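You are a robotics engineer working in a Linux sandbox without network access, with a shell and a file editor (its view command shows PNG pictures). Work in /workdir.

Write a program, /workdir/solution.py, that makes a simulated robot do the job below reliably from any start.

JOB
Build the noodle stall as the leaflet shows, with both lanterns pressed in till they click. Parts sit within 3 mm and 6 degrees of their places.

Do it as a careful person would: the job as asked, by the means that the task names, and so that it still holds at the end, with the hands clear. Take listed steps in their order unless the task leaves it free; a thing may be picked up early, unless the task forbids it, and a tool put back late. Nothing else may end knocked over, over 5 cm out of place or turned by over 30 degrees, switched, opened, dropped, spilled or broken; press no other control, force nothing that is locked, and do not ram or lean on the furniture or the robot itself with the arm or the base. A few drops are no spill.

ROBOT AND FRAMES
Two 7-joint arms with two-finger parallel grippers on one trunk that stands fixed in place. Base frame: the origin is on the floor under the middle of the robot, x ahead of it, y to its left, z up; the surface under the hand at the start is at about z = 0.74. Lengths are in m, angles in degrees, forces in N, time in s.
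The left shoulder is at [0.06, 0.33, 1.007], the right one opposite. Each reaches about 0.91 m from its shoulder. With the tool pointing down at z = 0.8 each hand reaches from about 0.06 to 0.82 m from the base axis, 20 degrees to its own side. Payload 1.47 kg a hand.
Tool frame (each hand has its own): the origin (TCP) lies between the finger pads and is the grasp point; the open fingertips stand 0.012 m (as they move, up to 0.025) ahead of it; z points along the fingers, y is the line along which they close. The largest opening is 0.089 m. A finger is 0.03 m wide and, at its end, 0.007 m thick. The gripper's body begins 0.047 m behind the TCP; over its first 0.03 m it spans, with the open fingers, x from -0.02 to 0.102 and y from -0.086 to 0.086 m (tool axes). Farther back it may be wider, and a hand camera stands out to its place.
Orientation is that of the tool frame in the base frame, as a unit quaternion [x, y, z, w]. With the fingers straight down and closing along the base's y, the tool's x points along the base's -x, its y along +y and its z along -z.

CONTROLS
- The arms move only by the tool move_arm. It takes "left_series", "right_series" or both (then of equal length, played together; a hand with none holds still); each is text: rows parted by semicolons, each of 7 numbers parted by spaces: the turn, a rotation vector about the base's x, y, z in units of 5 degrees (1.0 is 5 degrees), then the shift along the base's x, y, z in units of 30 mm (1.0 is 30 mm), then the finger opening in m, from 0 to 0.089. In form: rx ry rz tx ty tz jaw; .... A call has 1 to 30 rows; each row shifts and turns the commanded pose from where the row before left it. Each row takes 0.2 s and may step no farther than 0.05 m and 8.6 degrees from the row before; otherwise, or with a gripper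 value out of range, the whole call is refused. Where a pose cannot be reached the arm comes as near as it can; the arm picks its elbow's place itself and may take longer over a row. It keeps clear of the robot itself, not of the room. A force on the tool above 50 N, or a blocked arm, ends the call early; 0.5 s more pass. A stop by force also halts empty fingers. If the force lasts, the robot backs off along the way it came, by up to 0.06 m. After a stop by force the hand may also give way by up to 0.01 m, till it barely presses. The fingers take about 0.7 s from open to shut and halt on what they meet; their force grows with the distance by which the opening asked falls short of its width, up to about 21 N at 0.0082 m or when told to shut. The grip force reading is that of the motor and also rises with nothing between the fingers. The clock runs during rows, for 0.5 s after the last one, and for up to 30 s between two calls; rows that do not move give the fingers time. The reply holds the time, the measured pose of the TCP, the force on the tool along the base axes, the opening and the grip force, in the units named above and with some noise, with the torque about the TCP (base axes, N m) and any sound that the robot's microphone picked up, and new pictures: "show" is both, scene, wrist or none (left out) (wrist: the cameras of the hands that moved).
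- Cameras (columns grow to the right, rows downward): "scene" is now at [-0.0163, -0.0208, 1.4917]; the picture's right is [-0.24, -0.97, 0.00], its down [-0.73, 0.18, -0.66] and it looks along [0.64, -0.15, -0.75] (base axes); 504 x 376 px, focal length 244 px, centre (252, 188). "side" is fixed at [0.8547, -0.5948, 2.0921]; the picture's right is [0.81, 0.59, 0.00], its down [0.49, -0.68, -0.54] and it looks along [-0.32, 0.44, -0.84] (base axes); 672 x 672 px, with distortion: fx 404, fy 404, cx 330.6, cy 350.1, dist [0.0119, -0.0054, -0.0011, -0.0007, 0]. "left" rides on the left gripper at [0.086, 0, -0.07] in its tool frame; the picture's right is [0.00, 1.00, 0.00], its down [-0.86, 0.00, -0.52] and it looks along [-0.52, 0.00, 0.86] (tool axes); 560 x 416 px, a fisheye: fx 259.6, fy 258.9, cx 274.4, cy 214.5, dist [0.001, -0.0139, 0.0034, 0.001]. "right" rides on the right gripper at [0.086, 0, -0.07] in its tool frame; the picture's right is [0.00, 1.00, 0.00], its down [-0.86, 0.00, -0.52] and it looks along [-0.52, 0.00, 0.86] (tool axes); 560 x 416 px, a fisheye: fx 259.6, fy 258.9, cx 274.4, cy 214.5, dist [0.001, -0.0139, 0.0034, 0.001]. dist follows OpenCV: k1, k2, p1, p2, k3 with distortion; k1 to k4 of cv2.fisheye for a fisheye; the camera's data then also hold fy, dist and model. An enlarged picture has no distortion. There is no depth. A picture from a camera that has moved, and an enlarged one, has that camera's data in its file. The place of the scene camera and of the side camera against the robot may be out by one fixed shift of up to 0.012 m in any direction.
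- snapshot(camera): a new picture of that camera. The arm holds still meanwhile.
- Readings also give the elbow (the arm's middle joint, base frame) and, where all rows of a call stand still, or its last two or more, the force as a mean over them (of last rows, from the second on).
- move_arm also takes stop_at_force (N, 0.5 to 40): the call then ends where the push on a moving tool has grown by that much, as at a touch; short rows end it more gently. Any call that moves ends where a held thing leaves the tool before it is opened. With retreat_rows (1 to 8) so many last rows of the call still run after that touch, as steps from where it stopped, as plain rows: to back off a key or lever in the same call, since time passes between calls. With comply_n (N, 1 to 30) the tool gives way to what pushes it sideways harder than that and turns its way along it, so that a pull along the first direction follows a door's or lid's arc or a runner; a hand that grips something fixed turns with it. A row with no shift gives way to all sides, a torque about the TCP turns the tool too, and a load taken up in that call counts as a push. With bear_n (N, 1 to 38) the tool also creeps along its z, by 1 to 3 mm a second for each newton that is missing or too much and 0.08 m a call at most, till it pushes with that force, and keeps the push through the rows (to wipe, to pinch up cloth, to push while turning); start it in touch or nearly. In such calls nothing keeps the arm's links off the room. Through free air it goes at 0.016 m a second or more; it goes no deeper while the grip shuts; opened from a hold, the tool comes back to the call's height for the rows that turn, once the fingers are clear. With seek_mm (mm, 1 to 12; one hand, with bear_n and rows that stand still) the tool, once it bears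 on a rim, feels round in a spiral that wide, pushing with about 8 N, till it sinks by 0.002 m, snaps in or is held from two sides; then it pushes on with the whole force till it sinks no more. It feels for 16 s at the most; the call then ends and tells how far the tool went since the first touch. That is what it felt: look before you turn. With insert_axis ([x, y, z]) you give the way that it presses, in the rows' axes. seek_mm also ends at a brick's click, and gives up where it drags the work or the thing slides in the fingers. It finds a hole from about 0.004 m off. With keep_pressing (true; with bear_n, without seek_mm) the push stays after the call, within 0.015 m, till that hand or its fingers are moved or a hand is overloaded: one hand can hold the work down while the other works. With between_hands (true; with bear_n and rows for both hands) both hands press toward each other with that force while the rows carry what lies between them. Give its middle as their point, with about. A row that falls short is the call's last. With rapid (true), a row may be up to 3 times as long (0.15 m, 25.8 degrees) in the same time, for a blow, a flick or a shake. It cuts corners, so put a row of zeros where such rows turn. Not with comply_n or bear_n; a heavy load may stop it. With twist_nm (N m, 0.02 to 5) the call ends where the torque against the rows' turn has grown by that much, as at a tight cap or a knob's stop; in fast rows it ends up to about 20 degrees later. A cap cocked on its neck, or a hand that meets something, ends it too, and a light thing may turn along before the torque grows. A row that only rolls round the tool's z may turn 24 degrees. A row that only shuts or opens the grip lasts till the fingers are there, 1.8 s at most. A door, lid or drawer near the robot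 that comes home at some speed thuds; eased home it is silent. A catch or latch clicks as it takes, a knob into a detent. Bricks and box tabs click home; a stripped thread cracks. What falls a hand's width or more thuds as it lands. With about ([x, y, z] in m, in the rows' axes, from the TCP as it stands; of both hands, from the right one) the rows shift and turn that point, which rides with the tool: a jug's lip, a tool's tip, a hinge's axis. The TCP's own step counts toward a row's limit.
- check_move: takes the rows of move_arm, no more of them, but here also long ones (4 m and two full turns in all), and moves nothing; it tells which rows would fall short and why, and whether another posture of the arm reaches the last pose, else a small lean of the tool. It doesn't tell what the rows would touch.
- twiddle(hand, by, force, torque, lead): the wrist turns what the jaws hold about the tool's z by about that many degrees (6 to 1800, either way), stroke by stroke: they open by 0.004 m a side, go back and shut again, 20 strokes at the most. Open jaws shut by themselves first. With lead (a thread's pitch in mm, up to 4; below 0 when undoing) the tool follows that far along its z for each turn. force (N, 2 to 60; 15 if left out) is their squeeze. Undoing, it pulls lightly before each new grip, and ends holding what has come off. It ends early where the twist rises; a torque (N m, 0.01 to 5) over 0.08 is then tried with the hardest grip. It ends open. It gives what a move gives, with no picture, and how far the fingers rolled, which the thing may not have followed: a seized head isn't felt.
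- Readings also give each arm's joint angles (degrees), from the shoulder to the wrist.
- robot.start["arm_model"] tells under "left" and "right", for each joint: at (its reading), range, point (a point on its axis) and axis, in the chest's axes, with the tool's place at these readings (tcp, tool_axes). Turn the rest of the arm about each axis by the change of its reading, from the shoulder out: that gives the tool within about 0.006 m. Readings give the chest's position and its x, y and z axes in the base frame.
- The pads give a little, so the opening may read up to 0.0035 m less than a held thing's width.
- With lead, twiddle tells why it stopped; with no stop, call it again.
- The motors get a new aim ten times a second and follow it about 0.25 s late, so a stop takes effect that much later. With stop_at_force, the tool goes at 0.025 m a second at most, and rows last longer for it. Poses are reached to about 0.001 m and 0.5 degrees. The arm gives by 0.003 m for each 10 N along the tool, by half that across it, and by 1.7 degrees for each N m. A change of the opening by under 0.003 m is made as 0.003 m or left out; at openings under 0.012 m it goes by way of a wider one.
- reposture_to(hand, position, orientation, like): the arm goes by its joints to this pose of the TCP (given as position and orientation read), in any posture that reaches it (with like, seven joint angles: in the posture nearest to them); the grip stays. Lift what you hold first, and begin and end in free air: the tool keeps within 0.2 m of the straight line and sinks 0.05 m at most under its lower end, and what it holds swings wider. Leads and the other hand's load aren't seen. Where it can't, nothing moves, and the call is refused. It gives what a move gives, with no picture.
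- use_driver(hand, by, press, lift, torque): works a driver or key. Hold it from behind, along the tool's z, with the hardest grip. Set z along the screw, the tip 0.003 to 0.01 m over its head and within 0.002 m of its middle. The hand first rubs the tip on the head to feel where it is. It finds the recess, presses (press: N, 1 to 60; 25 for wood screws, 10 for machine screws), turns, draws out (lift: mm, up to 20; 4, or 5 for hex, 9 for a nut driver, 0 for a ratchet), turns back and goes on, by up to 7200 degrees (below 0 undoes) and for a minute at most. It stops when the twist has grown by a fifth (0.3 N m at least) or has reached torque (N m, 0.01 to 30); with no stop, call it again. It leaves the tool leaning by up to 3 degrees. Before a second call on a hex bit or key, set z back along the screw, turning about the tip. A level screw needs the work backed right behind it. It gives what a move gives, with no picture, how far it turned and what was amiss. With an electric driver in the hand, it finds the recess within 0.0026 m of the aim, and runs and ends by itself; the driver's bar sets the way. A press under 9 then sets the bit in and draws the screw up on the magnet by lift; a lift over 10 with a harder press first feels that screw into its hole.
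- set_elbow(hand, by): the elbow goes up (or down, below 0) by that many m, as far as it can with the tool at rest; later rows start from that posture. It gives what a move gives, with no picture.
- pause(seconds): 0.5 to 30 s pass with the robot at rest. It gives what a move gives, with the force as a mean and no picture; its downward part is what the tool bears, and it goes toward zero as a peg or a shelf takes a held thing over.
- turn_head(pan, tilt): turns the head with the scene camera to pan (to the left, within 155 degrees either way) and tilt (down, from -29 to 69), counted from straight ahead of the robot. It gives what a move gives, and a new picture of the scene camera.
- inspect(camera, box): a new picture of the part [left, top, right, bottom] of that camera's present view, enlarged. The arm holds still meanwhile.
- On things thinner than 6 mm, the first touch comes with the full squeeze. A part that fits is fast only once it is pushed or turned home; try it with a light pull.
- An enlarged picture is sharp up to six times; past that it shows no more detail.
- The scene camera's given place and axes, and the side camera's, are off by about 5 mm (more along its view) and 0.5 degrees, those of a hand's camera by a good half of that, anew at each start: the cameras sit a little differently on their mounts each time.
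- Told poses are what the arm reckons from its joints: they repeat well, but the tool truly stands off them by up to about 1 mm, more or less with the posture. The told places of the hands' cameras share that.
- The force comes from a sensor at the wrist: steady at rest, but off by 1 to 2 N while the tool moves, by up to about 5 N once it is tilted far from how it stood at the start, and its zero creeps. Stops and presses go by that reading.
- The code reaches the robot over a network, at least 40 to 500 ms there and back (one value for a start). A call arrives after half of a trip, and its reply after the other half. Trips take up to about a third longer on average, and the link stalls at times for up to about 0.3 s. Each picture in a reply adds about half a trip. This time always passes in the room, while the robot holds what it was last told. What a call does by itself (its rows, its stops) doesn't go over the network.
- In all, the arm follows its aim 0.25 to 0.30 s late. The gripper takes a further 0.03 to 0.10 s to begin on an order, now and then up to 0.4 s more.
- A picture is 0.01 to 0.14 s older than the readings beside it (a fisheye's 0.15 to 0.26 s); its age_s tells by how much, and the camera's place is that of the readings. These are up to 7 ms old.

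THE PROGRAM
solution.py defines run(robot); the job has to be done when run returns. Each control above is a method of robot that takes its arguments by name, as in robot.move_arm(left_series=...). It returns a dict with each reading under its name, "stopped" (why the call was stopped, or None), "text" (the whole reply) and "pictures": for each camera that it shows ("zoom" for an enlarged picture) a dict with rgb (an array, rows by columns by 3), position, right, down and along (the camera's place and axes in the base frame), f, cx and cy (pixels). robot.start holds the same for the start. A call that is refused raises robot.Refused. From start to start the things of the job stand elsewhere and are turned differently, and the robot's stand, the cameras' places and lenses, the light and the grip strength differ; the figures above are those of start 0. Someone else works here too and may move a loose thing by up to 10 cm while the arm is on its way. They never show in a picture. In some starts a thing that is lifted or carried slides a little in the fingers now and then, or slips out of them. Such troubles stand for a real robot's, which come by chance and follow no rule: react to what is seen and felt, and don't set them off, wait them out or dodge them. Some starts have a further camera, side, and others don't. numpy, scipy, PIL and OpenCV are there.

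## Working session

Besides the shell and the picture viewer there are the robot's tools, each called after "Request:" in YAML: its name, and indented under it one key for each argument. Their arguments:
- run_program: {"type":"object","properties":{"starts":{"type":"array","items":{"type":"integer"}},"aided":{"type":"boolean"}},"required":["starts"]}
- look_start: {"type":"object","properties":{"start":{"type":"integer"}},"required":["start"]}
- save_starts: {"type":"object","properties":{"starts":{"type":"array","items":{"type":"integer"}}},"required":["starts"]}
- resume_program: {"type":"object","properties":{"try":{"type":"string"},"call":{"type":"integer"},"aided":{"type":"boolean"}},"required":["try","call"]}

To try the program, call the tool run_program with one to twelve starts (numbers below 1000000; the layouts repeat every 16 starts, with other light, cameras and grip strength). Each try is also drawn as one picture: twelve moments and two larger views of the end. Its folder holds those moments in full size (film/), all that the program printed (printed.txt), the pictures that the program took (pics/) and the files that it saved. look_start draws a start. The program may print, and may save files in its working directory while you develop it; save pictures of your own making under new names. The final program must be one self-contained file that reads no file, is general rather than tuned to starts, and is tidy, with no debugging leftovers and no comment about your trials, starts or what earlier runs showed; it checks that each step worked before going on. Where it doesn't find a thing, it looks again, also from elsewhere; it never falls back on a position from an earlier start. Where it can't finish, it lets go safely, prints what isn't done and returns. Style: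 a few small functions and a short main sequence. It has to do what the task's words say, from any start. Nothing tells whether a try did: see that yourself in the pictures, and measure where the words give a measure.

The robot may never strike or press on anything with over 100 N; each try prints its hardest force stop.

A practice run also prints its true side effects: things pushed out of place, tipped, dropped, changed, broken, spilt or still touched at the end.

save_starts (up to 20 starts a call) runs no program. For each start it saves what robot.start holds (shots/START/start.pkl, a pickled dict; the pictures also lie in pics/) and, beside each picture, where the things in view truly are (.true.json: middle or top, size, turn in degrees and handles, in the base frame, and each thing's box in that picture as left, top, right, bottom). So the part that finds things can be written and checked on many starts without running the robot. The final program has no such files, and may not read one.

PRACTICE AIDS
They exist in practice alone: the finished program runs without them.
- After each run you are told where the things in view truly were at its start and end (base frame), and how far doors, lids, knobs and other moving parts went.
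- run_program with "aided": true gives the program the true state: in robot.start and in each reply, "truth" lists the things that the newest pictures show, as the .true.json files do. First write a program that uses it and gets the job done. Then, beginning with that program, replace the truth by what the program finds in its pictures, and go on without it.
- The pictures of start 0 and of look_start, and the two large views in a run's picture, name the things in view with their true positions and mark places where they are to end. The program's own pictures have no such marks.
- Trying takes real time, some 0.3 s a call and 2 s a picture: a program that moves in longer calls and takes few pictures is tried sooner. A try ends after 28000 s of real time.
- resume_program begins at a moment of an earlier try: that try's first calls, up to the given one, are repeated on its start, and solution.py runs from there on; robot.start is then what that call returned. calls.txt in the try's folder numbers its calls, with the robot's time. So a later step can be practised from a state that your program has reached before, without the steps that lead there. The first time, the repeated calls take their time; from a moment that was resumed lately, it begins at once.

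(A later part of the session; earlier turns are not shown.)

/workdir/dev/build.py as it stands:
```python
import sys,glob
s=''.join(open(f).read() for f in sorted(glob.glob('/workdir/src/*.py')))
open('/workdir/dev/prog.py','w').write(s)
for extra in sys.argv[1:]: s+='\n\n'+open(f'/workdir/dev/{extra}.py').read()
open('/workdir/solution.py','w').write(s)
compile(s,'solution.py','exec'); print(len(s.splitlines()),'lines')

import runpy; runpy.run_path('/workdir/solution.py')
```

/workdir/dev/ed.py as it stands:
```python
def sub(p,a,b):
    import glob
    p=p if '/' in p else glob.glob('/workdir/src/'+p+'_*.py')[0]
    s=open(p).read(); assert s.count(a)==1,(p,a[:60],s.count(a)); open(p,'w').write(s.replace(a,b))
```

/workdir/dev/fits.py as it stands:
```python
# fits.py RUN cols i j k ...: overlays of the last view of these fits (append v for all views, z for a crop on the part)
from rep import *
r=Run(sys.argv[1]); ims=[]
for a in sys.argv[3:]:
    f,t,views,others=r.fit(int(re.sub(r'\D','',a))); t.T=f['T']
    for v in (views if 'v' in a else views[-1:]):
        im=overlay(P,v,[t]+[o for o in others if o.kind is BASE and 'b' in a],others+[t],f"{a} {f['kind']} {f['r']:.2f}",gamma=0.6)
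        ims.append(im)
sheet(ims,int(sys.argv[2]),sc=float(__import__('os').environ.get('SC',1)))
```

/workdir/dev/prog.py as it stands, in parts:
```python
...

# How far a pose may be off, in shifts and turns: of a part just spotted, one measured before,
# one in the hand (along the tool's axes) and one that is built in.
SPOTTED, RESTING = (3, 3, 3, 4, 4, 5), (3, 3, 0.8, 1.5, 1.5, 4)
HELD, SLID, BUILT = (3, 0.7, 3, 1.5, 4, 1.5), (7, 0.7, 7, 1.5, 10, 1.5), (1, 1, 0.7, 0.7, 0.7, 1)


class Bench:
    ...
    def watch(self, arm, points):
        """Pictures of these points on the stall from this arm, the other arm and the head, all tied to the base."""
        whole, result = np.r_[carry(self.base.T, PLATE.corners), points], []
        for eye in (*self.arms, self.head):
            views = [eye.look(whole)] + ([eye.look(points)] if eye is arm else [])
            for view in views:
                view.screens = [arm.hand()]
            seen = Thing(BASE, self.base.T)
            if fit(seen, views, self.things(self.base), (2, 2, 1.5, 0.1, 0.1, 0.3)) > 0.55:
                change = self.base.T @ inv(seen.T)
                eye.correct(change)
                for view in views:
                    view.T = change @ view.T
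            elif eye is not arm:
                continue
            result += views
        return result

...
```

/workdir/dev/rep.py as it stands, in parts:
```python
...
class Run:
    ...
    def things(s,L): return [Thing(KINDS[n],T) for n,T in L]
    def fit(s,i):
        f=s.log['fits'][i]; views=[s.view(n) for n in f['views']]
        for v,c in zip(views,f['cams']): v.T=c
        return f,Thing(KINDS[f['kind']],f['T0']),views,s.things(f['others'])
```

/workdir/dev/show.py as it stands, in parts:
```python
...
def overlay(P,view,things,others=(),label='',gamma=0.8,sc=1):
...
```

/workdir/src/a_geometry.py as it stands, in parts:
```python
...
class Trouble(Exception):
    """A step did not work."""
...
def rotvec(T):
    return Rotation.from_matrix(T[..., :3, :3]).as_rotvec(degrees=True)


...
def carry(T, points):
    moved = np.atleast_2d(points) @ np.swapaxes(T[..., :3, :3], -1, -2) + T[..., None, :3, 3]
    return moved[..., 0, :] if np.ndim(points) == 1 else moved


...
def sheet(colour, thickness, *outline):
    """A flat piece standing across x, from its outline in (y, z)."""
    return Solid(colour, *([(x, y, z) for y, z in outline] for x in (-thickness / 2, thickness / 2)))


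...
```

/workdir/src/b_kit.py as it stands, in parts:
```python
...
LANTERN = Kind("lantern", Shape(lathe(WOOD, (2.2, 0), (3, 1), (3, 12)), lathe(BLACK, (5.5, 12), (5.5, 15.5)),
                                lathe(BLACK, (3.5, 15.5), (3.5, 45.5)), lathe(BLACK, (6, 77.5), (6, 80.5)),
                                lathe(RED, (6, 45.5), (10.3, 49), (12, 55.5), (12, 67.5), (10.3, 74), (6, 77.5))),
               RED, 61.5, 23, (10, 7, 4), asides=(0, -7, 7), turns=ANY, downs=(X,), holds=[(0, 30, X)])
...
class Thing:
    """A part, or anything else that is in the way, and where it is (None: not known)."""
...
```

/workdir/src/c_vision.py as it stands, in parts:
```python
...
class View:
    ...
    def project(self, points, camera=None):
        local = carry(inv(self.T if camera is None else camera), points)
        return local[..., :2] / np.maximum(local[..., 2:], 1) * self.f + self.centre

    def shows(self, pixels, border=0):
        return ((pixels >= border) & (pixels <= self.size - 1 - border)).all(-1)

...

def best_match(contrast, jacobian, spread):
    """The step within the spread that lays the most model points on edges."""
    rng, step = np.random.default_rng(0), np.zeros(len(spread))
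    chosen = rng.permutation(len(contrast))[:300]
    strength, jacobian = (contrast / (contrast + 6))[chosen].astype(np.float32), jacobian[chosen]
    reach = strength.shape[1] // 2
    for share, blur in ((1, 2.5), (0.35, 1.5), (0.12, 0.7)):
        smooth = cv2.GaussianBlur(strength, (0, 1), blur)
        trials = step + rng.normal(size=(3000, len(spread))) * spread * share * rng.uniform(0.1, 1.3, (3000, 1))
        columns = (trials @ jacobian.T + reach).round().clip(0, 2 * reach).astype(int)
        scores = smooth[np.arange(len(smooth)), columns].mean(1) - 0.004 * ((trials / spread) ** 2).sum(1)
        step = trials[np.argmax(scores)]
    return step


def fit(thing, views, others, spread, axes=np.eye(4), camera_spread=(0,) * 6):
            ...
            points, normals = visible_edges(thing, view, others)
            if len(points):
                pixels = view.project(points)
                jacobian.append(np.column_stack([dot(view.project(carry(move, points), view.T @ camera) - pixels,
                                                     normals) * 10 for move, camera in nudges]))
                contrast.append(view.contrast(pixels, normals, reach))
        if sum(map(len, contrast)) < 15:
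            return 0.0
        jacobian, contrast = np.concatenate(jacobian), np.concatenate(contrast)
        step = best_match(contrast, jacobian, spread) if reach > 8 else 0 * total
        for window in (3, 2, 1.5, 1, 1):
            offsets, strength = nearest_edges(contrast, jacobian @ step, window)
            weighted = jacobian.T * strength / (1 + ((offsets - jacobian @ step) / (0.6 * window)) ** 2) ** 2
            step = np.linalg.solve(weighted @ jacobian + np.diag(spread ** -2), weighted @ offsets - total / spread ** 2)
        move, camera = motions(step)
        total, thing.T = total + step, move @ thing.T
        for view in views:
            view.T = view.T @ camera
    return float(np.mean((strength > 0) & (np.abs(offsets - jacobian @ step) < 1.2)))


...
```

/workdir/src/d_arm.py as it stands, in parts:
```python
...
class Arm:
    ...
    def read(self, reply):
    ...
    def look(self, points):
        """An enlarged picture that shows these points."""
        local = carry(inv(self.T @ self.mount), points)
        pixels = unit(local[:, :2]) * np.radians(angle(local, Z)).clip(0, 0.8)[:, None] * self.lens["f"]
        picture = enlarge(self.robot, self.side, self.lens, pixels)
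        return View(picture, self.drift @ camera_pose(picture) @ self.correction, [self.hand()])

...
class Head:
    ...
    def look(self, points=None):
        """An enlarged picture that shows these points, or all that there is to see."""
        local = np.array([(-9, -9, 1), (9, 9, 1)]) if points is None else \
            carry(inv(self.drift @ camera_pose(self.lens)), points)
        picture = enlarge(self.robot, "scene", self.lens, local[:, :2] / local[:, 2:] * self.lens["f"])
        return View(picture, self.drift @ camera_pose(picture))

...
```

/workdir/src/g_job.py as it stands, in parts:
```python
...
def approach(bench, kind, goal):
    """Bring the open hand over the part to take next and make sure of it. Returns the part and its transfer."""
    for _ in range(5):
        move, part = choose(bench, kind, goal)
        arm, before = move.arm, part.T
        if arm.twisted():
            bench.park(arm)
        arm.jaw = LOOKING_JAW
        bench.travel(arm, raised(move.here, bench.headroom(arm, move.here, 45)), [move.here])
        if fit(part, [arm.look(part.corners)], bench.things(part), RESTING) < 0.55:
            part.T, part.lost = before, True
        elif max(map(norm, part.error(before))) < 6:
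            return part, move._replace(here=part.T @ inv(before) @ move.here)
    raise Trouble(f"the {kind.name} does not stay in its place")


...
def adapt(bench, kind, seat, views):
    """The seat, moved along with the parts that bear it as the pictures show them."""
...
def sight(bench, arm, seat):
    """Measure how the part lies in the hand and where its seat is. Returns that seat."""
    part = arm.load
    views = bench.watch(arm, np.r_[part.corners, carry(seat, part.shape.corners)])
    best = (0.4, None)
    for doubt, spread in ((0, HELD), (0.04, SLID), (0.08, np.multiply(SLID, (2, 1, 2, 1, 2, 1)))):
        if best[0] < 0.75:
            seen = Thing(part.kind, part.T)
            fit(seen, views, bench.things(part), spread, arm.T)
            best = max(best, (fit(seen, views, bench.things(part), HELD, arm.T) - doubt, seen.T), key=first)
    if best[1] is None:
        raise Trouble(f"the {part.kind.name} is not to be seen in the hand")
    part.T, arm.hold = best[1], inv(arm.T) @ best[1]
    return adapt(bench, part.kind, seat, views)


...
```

```bash
cd /workdir/dev; cat > p.py <<'E'
from ed import sub
sub('c','''def best_match(contrast, jacobian, spread):''','''def best_match(contrast, jacobian, weights, spread):''')
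sub('c','''    chosen = rng.permutation(len(contrast))[:300]
''','''    chosen = np.searchsorted(np.cumsum(weights), np.linspace(0, weights.sum(), 300, endpoint=False))
''')
sub('c','''        jacobian, contrast = np.concatenate(jacobian), np.concatenate(contrast)
        step = best_match(contrast, jacobian, spread) if''','''        weights = np.concatenate([np.full(len(rows), min(1, 100 / len(rows))) for rows in contrast])
        jacobian, contrast = np.concatenate(jacobian), np.concatenate(contrast)
        step = best_match(contrast, jacobian, weights, spread) if''')
sub('c','''    return float(np.mean((strength > 0) & (np.abs(offsets - jacobian @ step) < 1.2)))
''','''    return np.average((strength > 0) & (np.abs(offsets - jacobian @ step) < 1.2), weights=weights)


def measure(thing, views, others, spreads, axes=np.eye(4)):
    """Fit within the first spread; go by a wider one, and the last two views, only if that does clearly better."""
    start, best = thing.T, (-1, thing.T)
    for rank, spread in enumerate(spreads):
        if best[0] < 0.78:
            thing.T = start
            fit(thing, views[-2:] if rank else views, others, spread, axes)
            best = max(best, (fit(thing, views, others, spreads[0], axes) - 0.07 * bool(rank), thing.T), key=first)
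    thing.T = best[1]
    return best[0]
''')
s=open('/workdir/src/g_job.py').read()
a=s.index("    best = (0.4, None)\n"); b=s.index("    return adapt(")
s=s[:a]+'''    if measure(part, views, bench.things(part), (HELD, SLID, SLID * (2, 1, 2, 1, 2, 1)), arm.T) < 0.4:
        raise Trouble(f"the {part.kind.name} is not to be seen in the hand")
    arm.hold = inv(arm.T) @ part.T
'''+s[b:]
s=s.replace("if fit(part, [arm.look(part.corners)], bench.things(part), RESTING) < 0.55:","if measure(part, [arm.look(part.corners)], bench.things(part), (STEADY, RESTING)) < 0.55:")
s=s.replace("BUILT","STEADY")
open('/workdir/src/g_job.py','w').write(s)
sub('f','''# How far a pose may be off, in shifts and turns: of a part just spotted, one measured before,
# one in the hand (along the tool's axes) and one that is built in.
SPOTTED, RESTING = (3, 3, 3, 4, 4, 5), (3, 3, 0.8, 1.5, 1.5, 4)
HELD, SLID, BUILT = (3, 0.7, 3, 1.5, 4, 1.5), (7, 0.7, 7, 1.5, 10, 1.5), (1, 1, 0.7, 0.7, 0.7, 1)
''','''# How far a pose may be off, in shifts and turns: of a part just spotted, one seen from afar, one that
# stands in a known place, and (along the tool's axes) one that is held and one that slid in the fingers.
SPOTTED, RESTING, STEADY = (3, 3, 3, 4, 4, 5), (4, 4, 1.5, 2, 2, 5), (1, 1, 0.7, 0.7, 0.7, 1)
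HELD, SLID = (2, 0.7, 2, 1.5, 3, 1.5), np.array((7, 0.7, 7, 1.5, 10, 1.5))
''')
sub('f',"        for eye in (*self.arms, self.head):\n","        for eye in (*sorted(self.arms, key=lambda other: other is not arm), self.head):\n")
E
python3 p.py && python3 build.py debug goon && cat > t24.py <<'E'
from rep import *
for name,ids in (('024_start20',(106,126,131,140,167)),('024_start22',None)):
  r=Run(name); F=r.log['fits']
  if ids is None: ids=[i for i,f in enumerate(F) if len(f['views'])==1 and f['kind']!='base' and tuple(f['spread'])==(3, 3, 0.8, 1.5, 1.5, 4)][:24]
  for i in ids:
    f,t,views,others=r.fit(i); t0=time.time()
    s=measure(t,views,others,(STEADY,RESTING)) if len(views)==1 else measure(t,views,others,(HELD, SLID, SLID * (2, 1, 2, 1, 2, 1)),*f['a'])
    print(i,f['kind'],f"{f['r']:.2f} -> {s:.2f}",(carry(f['T'],t.kind.hub)-carry(f['T0'],t.kind.hub)).round(1),rotvec(f['T']@inv(f['T0'])).round(1),'|',(t.hub-carry(f['T0'],t.kind.hub)).round(1),rotvec(t.T@inv(f['T0'])).round(1),f'{time.time()-t0:.1f}s')
E
python3 t24.py
```

```text
1675 lines
106 window wall 0.97 -> 0.99 [-0.  -0.8 -2.3] [ 0.2 -0.   0. ] | [ 0.  -1.3 -3.1] [-0.2 -0.   0. ] 0.2s
126 window wall 0.88 -> 0.96 [-0.9 -6.5 -0.4] [-3.4 -0.3 -0.2] | [-0.9 -0.7 -2.1] [-0.7 -0.1  0.1] 0.2s
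131 window wall 0.64 -> 0.70 [-1.5  0.8 -5. ] [-0.1 -2.6  0.2] | [8.8 0.8 2.2] [-0.1 -6.  -0.2] 1.1s
140 window wall 0.67 -> 0.61 [-2.6 -0.   1.5] [ 0.  -1.2 -0.1] | [-2.5 -0.   1.6] [ 0.  -1.2 -0.1] 1.0s
167 window wall 0.65 -> 0.61 [-2.4 -0.1 -2.3] [-0.1 -1.4  0.5] | [16.2  0.2 -6.3] [-0.3 -4.2  0.7] 0.9s
5 counter block 0.97 -> 0.97 [ 0.3  0.6 -0.6] [-0.2  0.  -0. ] | [ 0.3  0.6 -0.6] [-0.2  0.  -0. ] 0.2s
20 stool 0.77 -> 0.77 [ 1.4 -1.3  0.6] [1.  0.5 0.1] | [ 1.4 -1.3  0.6] [ 1.   0.5 -0.1] 0.4s
48 stool 0.79 -> 0.79 [ 0.4 -0.   0.1] [ 1.1 -0.1 -0.2] | [ 0.4 -0.   0.1] [ 1.1 -0.1  0. ] 0.2s
71 stool 0.79 -> 0.79 [0.7 0.3 0. ] [ 1.6 -0.5 -0.2] | [0.7 0.4 0.1] [ 1.7 -0.6 -0.2] 0.2s
86 menu wall 0.84 -> 0.84 [-1.   0.2  0.7] [0.1 0.  0.1] | [-1.   0.2  0.8] [0.1 0.  0.1] 0.2s
105 window wall 0.97 -> 0.98 [-0.9 -1.6 -1.5] [-0.9 -0.1  0. ] | [-0.9 -1.8 -2.4] [-0.4 -0.1  0. ] 0.2s
125 window wall 0.77 -> 0.76 [-1.3 -1.6 -0.6] [ 1.3  0.3 -0.5] | [-1.3 -0.2  0.1] [ 0.   0.3 -0.5] 0.4s
153 post 0.92 -> 0.92 [ 0.2 -0.2 -0.3] [ 0.1 -0.  -1.2] | [ 0.3 -0.1 -0.4] [ 0.1 -0.  -0.3] 0.2s
173 post 0.91 -> 0.92 [1.2 0.2 0.7] [ 0.  -0.2 -2.1] | [1.2 0.2 0.7] [ 0.  -0.2 -0.4] 0.2s
205 post 0.89 -> 0.89 [-0.3  0.5 -0. ] [ 0.2 -0.1 -1.5] | [-0.2  0.6 -0.1] [ 0.2 -0.1 -0.4] 0.2s
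225 post 0.91 -> 0.91 [ 0.6  0.2 -0. ] [ 0.1 -0.2 -2.3] | [ 0.6  0.2 -0. ] [ 0.1 -0.2 -0.4] 0.2s
245 counter plank 1.00 -> 1.00 [-0.3 -0.3 -0.4] [ 0. -0. -0.] | [-0.3 -0.3 -0.4] [ 0. -0. -0.] 0.2s
306 counter plank 1.00 -> 1.00 [ 0.2 -0.3  0.3] [0.1 0.2 0. ] | [ 0.2 -0.3  0.3] [0.1 0.2 0. ] 0.2s
362 counter plank 1.00 -> 1.00 [0.1 0.  0.1] [0.2 0.4 0. ] | [0.1 0.  0.1] [0.2 0.4 0. ] 0.2s
418 counter plank 1.00 -> 1.00 [ 0.4 -0.1  0.1] [0.2 0.3 0. ] | [ 0.4 -0.1  0.1] [0.2 0.3 0. ] 0.2s
474 counter plank 1.00 -> 1.00 [ 0.6  0.7 -0.1] [0.1 0.3 0. ] | [ 0.6  0.7 -0.1] [0.1 0.3 0. ] 0.2s
520 counter plank 1.00 -> 1.00 [ 0.2 -0.   0. ] [0.2 0.5 0.1] | [ 0.2 -0.   0. ] [0.2 0.5 0.1] 0.2s
535 pot 0.69 -> 0.71 [-0.9 -0.6  0.8] [-1.3 -1.2 -1.2] | [-0.7 -0.6  1.1] [-0.3 -0.8 -1.3] 0.5s
536 pot 0.72 -> 0.64 [ 1.3 -0.1  1.9] [ 0.1 -1.3 -0.3] | [1.2 0.4 0.1] [-0.2  0.3  0. ] 0.5s
559 lantern 0.77 -> 0.78 [ 0.1 -1.2  0.6] [-0.8 -1.2  1.9] | [ 0.1 -1.2  0.6] [-0.9 -1.2  1.9] 0.5s
560 lantern 0.47 -> 0.48 [-0.1  0.5 -0.2] [-0.2  0.4 -1.7] | [-0.   0.4 -0.8] [-0.   0.  -1.5] 0.3s
561 lantern 0.50 -> 0.51 [ 0.8 -1.7 -0.5] [0.7 0.3 1.7] | [ 0.8 -1.6 -0.2] [0.4 0.3 1.7] 0.3s
562 lantern 0.52 -> 0.54 [ 0.   0.1 -0.1] [ 0.4  0.  -1.6] | [ 0.1  0.  -0.5] [ 0.2 -0.4 -1.4] 0.4s
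563 lantern 0.59 -> 0.60 [ 0.5 -0.2  1. ] [-0.2  0.5 -1. ] | [ 0.5 -0.1  1.3] [-0.3  0.6 -1.1] 0.3s
```

```bash
cd /workdir/dev; python3 fits.py 024_start22 3 559 560 563 535 536 20 2>&1 | tail -3;  awk '/STEP pot/{f++} /STEP gable/{exit} f>=1{print}' ../runs/024_start22/debug.txt | grep -v "relax\|joints" | cut -c1-150 | head -64
```

```text
[1793|1051] STEP pot [-48.   0.  40.] tilt 0.0 yaw 0.0
[1793|1051]   plan pot [-250.  -167.1  -16.5] tilt 85.5 yaw -119.9 cost 11.6 final False 8s
[1808|1053]       off by [ 1.62 -0.21  2.56] [0.8, -47.9, -40.5, 136.3, -9.5, 80.4, 100.0]
[1824|1060]   fit#535 pot [436] 0.69 moved [-0.9 -0.6  0.8] [-1.3 -1.2 -1.2]
[1832|1064]     shut left 23.6 [-268.  -167.5    1.8] tilt 6.9 yaw -0.7 roll -86 f [ 0.7 -2.2  0.8]
[1845|1070]     lower 15.6 F6: went 16.2 hit False f [ 0.  -1.7 -0.8] [-171.3 -110.5   -0.3] tilt 87.4 yaw -175.9
[1848|1071]     lower 12.0 F4: went 5.5 hit True f [ 0.1 -2.3 -0.2] [-171.1 -110.8   -5.8] tilt 87.4 yaw -175.9
[1858|1078]   find#21 pot 437 [-169.7 -110.1   -8.3] tilt 86.2 yaw 174.8
[1881|1083]       off by [-2.65  1.54 -1.3 ] [-4.3, -6.6, 32.8, 151.5, -34.3, 42.2, 124.3]
[1881|1084]   fit#536 pot [438] 0.72 moved [ 1.3 -0.1  1.9] [ 0.1 -1.3 -0.3]
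[1889|1088]     shut right 23.6 [-180.1  -80.5   14.7] tilt 26.5 yaw -69.4 roll 138 f [-1.  -1.8  1.3]
[1904|1092]       off by [ 1.6   0.87 -0.96] [3.8, 5.1, 32.0, 144.1, -107.3, 46.9, -36.5]
[1904|1096]   fit#542 pot [439, 440, 441, 442] 0.61 moved [ 0.3 -0.4  0.1] [-0.2 -2.4 -0. ]
[1904|1096]   fit#544 pot [439, 440, 441, 442] 0.62 moved [ 0.3 -0.4  0.1] [-0.2 -2.4  0. ]
[1904|1096]   sight foot [ 0.04  0.76 26.22] rot [ 0.12  0.72 -0.03] | seat [0. 0. 0.]
[1917|1101]     lower 16.0 F6: went 12.4 hit True f [-1.3 -1.7  1.5] [-48.    0.3  39.9] tilt 0.3 yaw -7.7
[1917|1105]   fit#548 base [446] 0.58 moved [ 0.3  0.1 -0. ] [-0. -0.  0.]
[1917|1105]   fit#549 pot [443, 444, 445, 446] 0.63 moved [ 0.6 -0.2  0.3] [0.  0.1 0.1]
[1917|1105]   fit#551 pot [443, 444, 445, 446] 0.63 moved [ 0.6 -0.2  0.3] [0.  0.1 0.1]
[1917|1105]   fit#553 pot [443, 444, 445, 446] 0.64 moved [ 0.6 -0.2  0.3] [0.  0.1 0.1]
[1917|1105]   sight foot [0.57 0.31 0.12] rot [-0.   -0.28  0.07] | seat [0. 0. 0.]
[1927|1113]   fit#558 pot [447, 448, 449, 450] 0.62 moved [-1.   0.2 -0.2] [0.  0.2 0.3]
[1927|1113]   DONE pot foot [-0.5   0.5  -0.04] rot [ 0.01 -0.06  0.09]
[1927|1113] STEP lantern [-87.  86. -12.] tilt 0.0 yaw 0.0
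[1927|1113]   plan lantern [ -72.9 -375.   -17. ] tilt 79.5 yaw 159.9 cost 8.9 final False 19s
[1967|1118]   fit#559 lantern [451] 0.77 moved [ 0.1 -1.2  0.6] [-0.8 -1.2  1.9]
[1977|1124]     shut right 20.8 [-106.  -325.     9.7] tilt 0.5 yaw -55.1 roll 32 f [-0.5 -1.9  1.2]
[1989|1129]     lower 16.2 F6: went 17.2 hit False f [-0.2 -2.2  0.9] [  26.4 -366.7   -8.1] tilt 81.6 yaw -115.2
[1992|1130]     lower 12.0 F4: went 6.4 hit True f [-0.2 -2.3  1.4] [  26.6 -366.8  -14.5] tilt 81.6 yaw -115.2
[2003|1137]   find#22 lantern 452 [  26.9 -364.3  -12.8] tilt 82.9 yaw -109.3
[2011|1140]   fit#560 lantern [453] 0.47 moved [-0.1  0.5 -0.2] [-0.2  0.4 -1.7]
[2017|1143]   find#23 lantern 454 [  27.4 -365.6  -13.1] tilt 82.8 yaw -110.8
[2024|1146]   fit#561 lantern [455] 0.50 moved [ 0.8 -1.7 -0.5] [0.7 0.3 1.7]
[2030|1149]   find#24 lantern 456 [  26.6 -364.2  -13.6] tilt 82.3 yaw -111.1
[2038|1151]       off by [-1.65  1.15 -1.74] [-29.4, 19.5, -8.9, 129.1, 91.0, 47.5, -138.5]
[2038|1152]   fit#562 lantern [457] 0.52 moved [ 0.   0.1 -0.1] [ 0.4  0.  -1.6]
[2044|1155]   find#25 lantern 458 False
[2051|1157]       off by [ 1.83 -0.19  0.93] [-11.0, -0.1, -6.3, 122.5, -10.4, 49.1, -116.4]
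[2051|1158]   find#26 lantern 459 [  26.5 -364.3  -13.8] tilt 82.3 yaw -111.0
[2059|1160]       off by [-2.08  0.54  0.07] [-25.7, 16.7, -8.0, 128.7, 79.8, 37.4, -125.0]
[2059|1161]   fit#563 lantern [460] 0.59 moved [ 0.5 -0.2  1. ] [-0.2  0.5 -1. ]
[2071|1168]     shut right 20.8 [ -34.8 -392.    13. ] tilt 41.7 yaw 23.4 roll -132 f [-0.6 -2.   1.1]
[2087|1176]   sight foot [ 0.25  2.29 26.56] rot [0.63 0.27 0.1 ] | seat 
[2100|1181]     lower 21.0 F6: went 14.6 hit True f [-0.9 -2.2  1.5] [-86.5  86.2  -9.6] tilt 0.2 yaw -22.7
[2102|1182]     !  | heard: snap
[2107|1186]     press (25,) went [-0.71  0.2  -2.8 ] f [1.1 0.4 1.7] [-85.5  84.8 -11.8] tilt 1.9 yaw -23.0
[2114|1194]   fit#576 lantern [465, 466, 467, 468] 0.53 moved [ 0.4 -0.9  0.6] [ 1.   1.1 -0.2]
[2114|1194]   DONE lantern foot [ 0.75 -0.93  0.72] rot [-0.02 -0.48  0.12]
[2114|1194] STEP lantern [-87. -86. -12.] tilt 0.0 yaw 0.0
[2114|1194]   plan lantern [  17.6 -452.6  -19.7] tilt 76.8 yaw 74.6 cost 13.0 final False 7s
[2141|1199]   fit#577 lantern [469] 0.78 moved [ 0.3 -1.   0.7] [ 0.4 -1.5 -0.7]
[2150|1203]     shut right 10.8 [  32.7 -435.2    9.3] tilt 14.2 yaw -130.9 roll 81 f [ 0.1 -1.9  1.5]
[2165|1209]     lower 16.3 F6: went 16.6 hit False f [-0.4 -2.1  1.6] [-161.4   82.8   -7.7] tilt 81.4 yaw 178.9
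[2168|1210]     lower 12.0 F4: went 7.3 hit True f [-0.3 -2.2  2. ] [-161.    83.1  -15. ] tilt 81.4 yaw 178.9
[2180|1216]       off by [2.55 1.23 0.54] [27.5, -27.5, 30.4, 149.6, -11.1, 41.0, 64.1]
[2180|1217]   find#27 lantern 470 [-162.3   83.4  -12.1] tilt 83.8 yaw -168.2
[2187|1220]   fit#578 lantern [471] 0.75 moved [ 0.1 -0.7  0.1] [ 0.9  0.8 -0.2]
[2190|1222]       off by [-1.7  -0.17 -0.6 ] [13.6, 21.3, 52.8, 130.5, -63.5, 71.1, 146.6]
[2199|1227]     shut right 22.0 [-216.1  124.6   12.7] tilt 42.6 yaw -38.6 roll 153 f [-0.7 -1.9  1.6]
[2213|1231]       off by [-0.79 -1.78  0.4 ] [-11.9, -11.5, 9.4, 147.7, 63.0, 41.4, 69.3]
[2213|1235]   fit#582 lantern [472, 473, 474, 475] 0.66 moved [-0.9 -0.2 -0.9] [ 0.5 -0.2  0. ]
[2213|1235]   fit#584 lantern [472, 473, 474, 475] 0.67 moved [-0.8 -0.1 -0.9] [ 0.5 -0.2  0. ]
[2213|1235]   fit#586 lantern [472, 473, 474, 475] 0.67 moved [-0.7 -0.3 -0.9] [ 0.6 -0.1  0.1]
[2213|1235]   sight foot [-1.63 -1.7  77.09] rot [ 0.19 -0.44  0.04] | seat 
```

View /workdir/v.png

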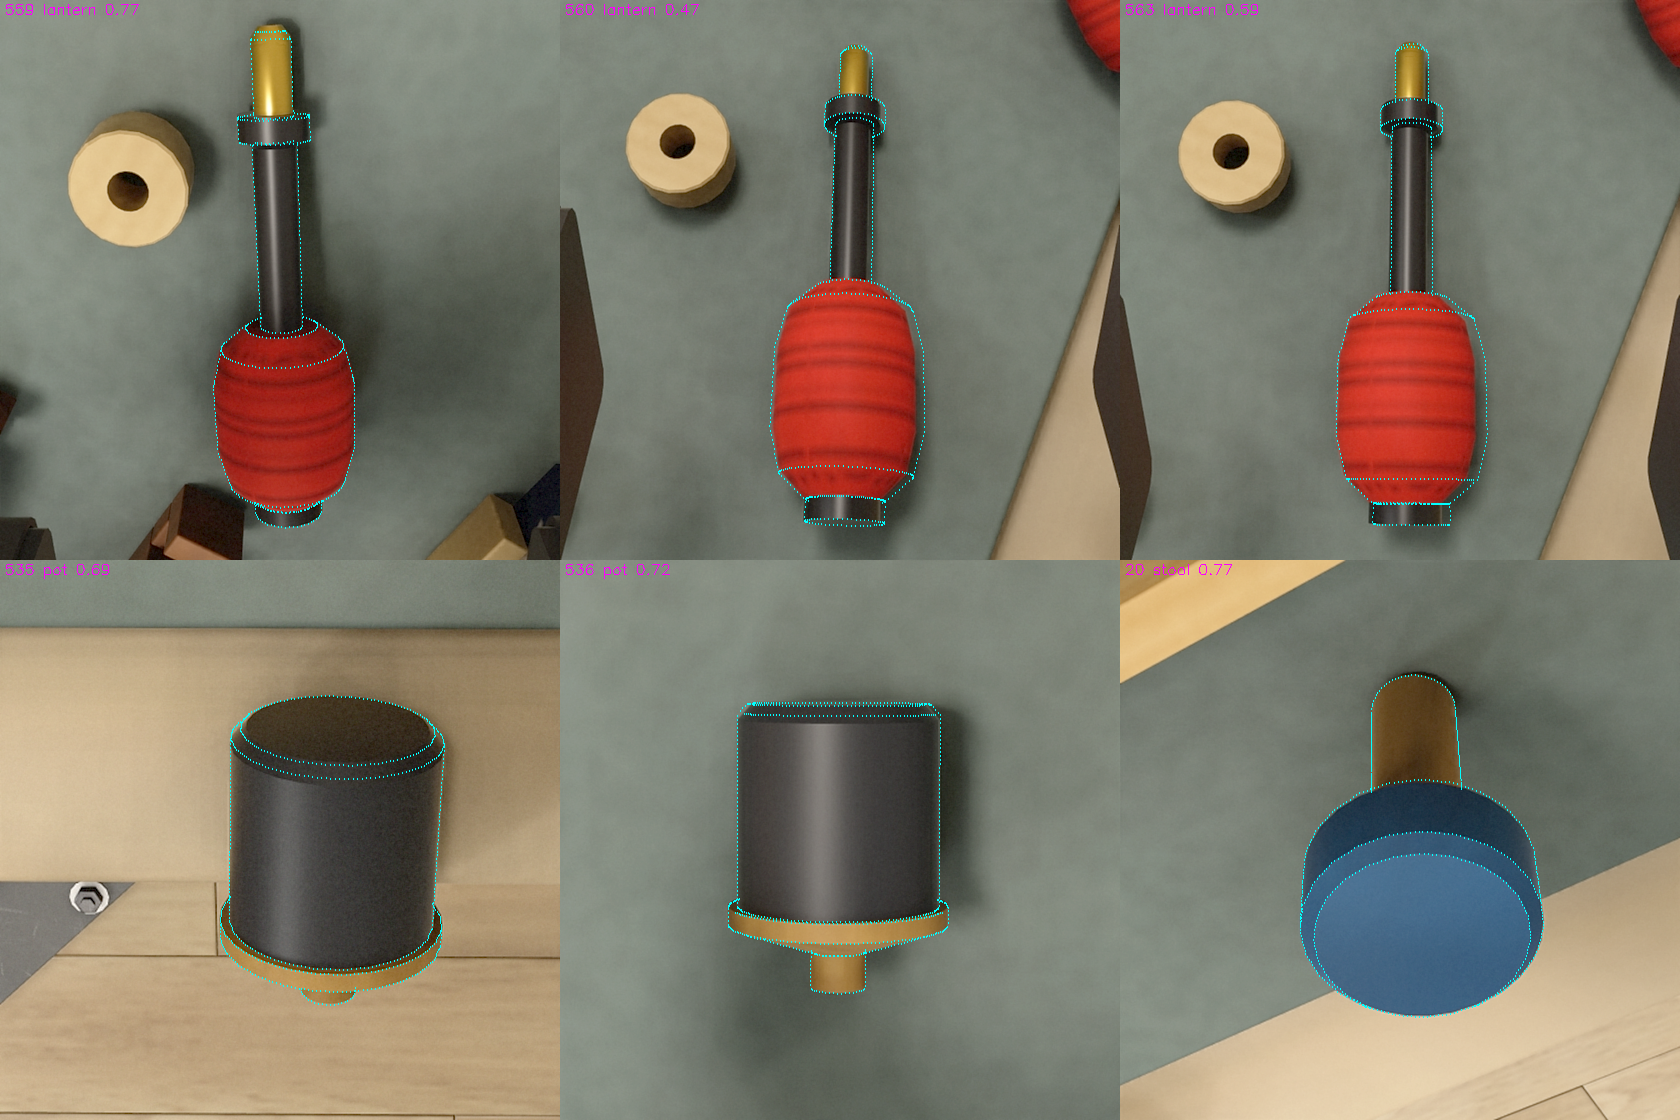

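```bash
cd /workdir/dev; cat > t25.py <<'E'
from rep import *
r=Run('024_start22'); F=r.log['fits']; ims=[]
E=[t for t in r.things(r.log['end']) if t.kind is LANTERN]
def crop(v,t,label):
    c=v.project(t.hub); k=v.f/norm(t.hub-v.T[:3,3]); s=11/k
    im=overlay(P,v,[t],[t],gamma=0.6,sc=min(s,5)); s=min(s,5)
    x,y=(c*s).astype(int); im=np.pad(im,((200,200),(200,200),(0,0)))[y:y+400,x+40:x+360].copy(); cv2.putText(im,label,(4,14),0,.5,(255,0,255)); return im
for i in (576,680,730):
    f,t,views,others=r.fit(i)
    for v in (views[0],views[2],views[3]):
        for L in E[:2]:
            if v.shows(v.project(L.hub),15) and len(ims)<15:
                t=Thing(LANTERN,L.T); fit(t,[v],[],(1,1,.5,.5,.5,0)); ims.append(crop(v,t,f'{i}'))
sheet(ims,5)
E
python3 t25.py
```

```text
Traceback (most recent call last):
  File "/workdir/dev/t25.py", line 10, in <module>
    for v in (views[0],views[2],views[3]):
                       ~~~~~^^^
IndexError: list index out of range
```

```bash
cd /workdir; wc -l src/*.py dev/*.py | tail -60; ls runs | tail -12
```

```text
   228 src/g_job.py
     8 dev/_r.py
     8 dev/build.py
   164 dev/debug.py
    14 dev/e1.py
    33 dev/e2.py
    17 dev/e3.py
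    21 dev/e4.py
    36 dev/e5.py
    38 dev/e6.py
     4 dev/ed.py
    52 dev/explib.py
     9 dev/fits.py
     1 dev/goon.py
    14 dev/lg.py
    24 dev/m1.py
    31 dev/m2.py
    26 dev/m3.py
    23 dev/m4.py
    18 dev/m5.py
    19 dev/m6.py
    16 dev/m7.py
    14 dev/m8.py
   104 dev/meas.py
    24 dev/mock.py
    12 dev/mont.py
    43 dev/p.py
    25 dev/par.py
  1506 dev/prog.py
    21 dev/rep.py
    12 dev/resume.py
    18 dev/show.py
     9 dev/st.py
    15 dev/t1.py
    10 dev/t10.py
    30 dev/t11.py
    21 dev/t12.py
    25 dev/t13.py
    18 dev/t14.py
    13 dev/t15.py
    14 dev/t16.py
     5 dev/t17.py
     7 dev/t2.py
     6 dev/t20.py
    14 dev/t21.py
    20 dev/t22.py
    16 dev/t23.py
     8 dev/t24.py
    14 dev/t25.py
    13 dev/t3.py
    15 dev/t4.py
    10 dev/t5.py
    12 dev/t6.py
    13 dev/t7.py
    14 dev/t8.py
    18 dev/t9.py
   134 dev/x.py
    15 dev/x1.py
    21 dev/x2.py
  4371 total
019_start15
020_start15
021_start15
022_start15
023_start16
023_start17
023_start18
023_start19
024_start18
024_start20
024_start21
024_start22
```

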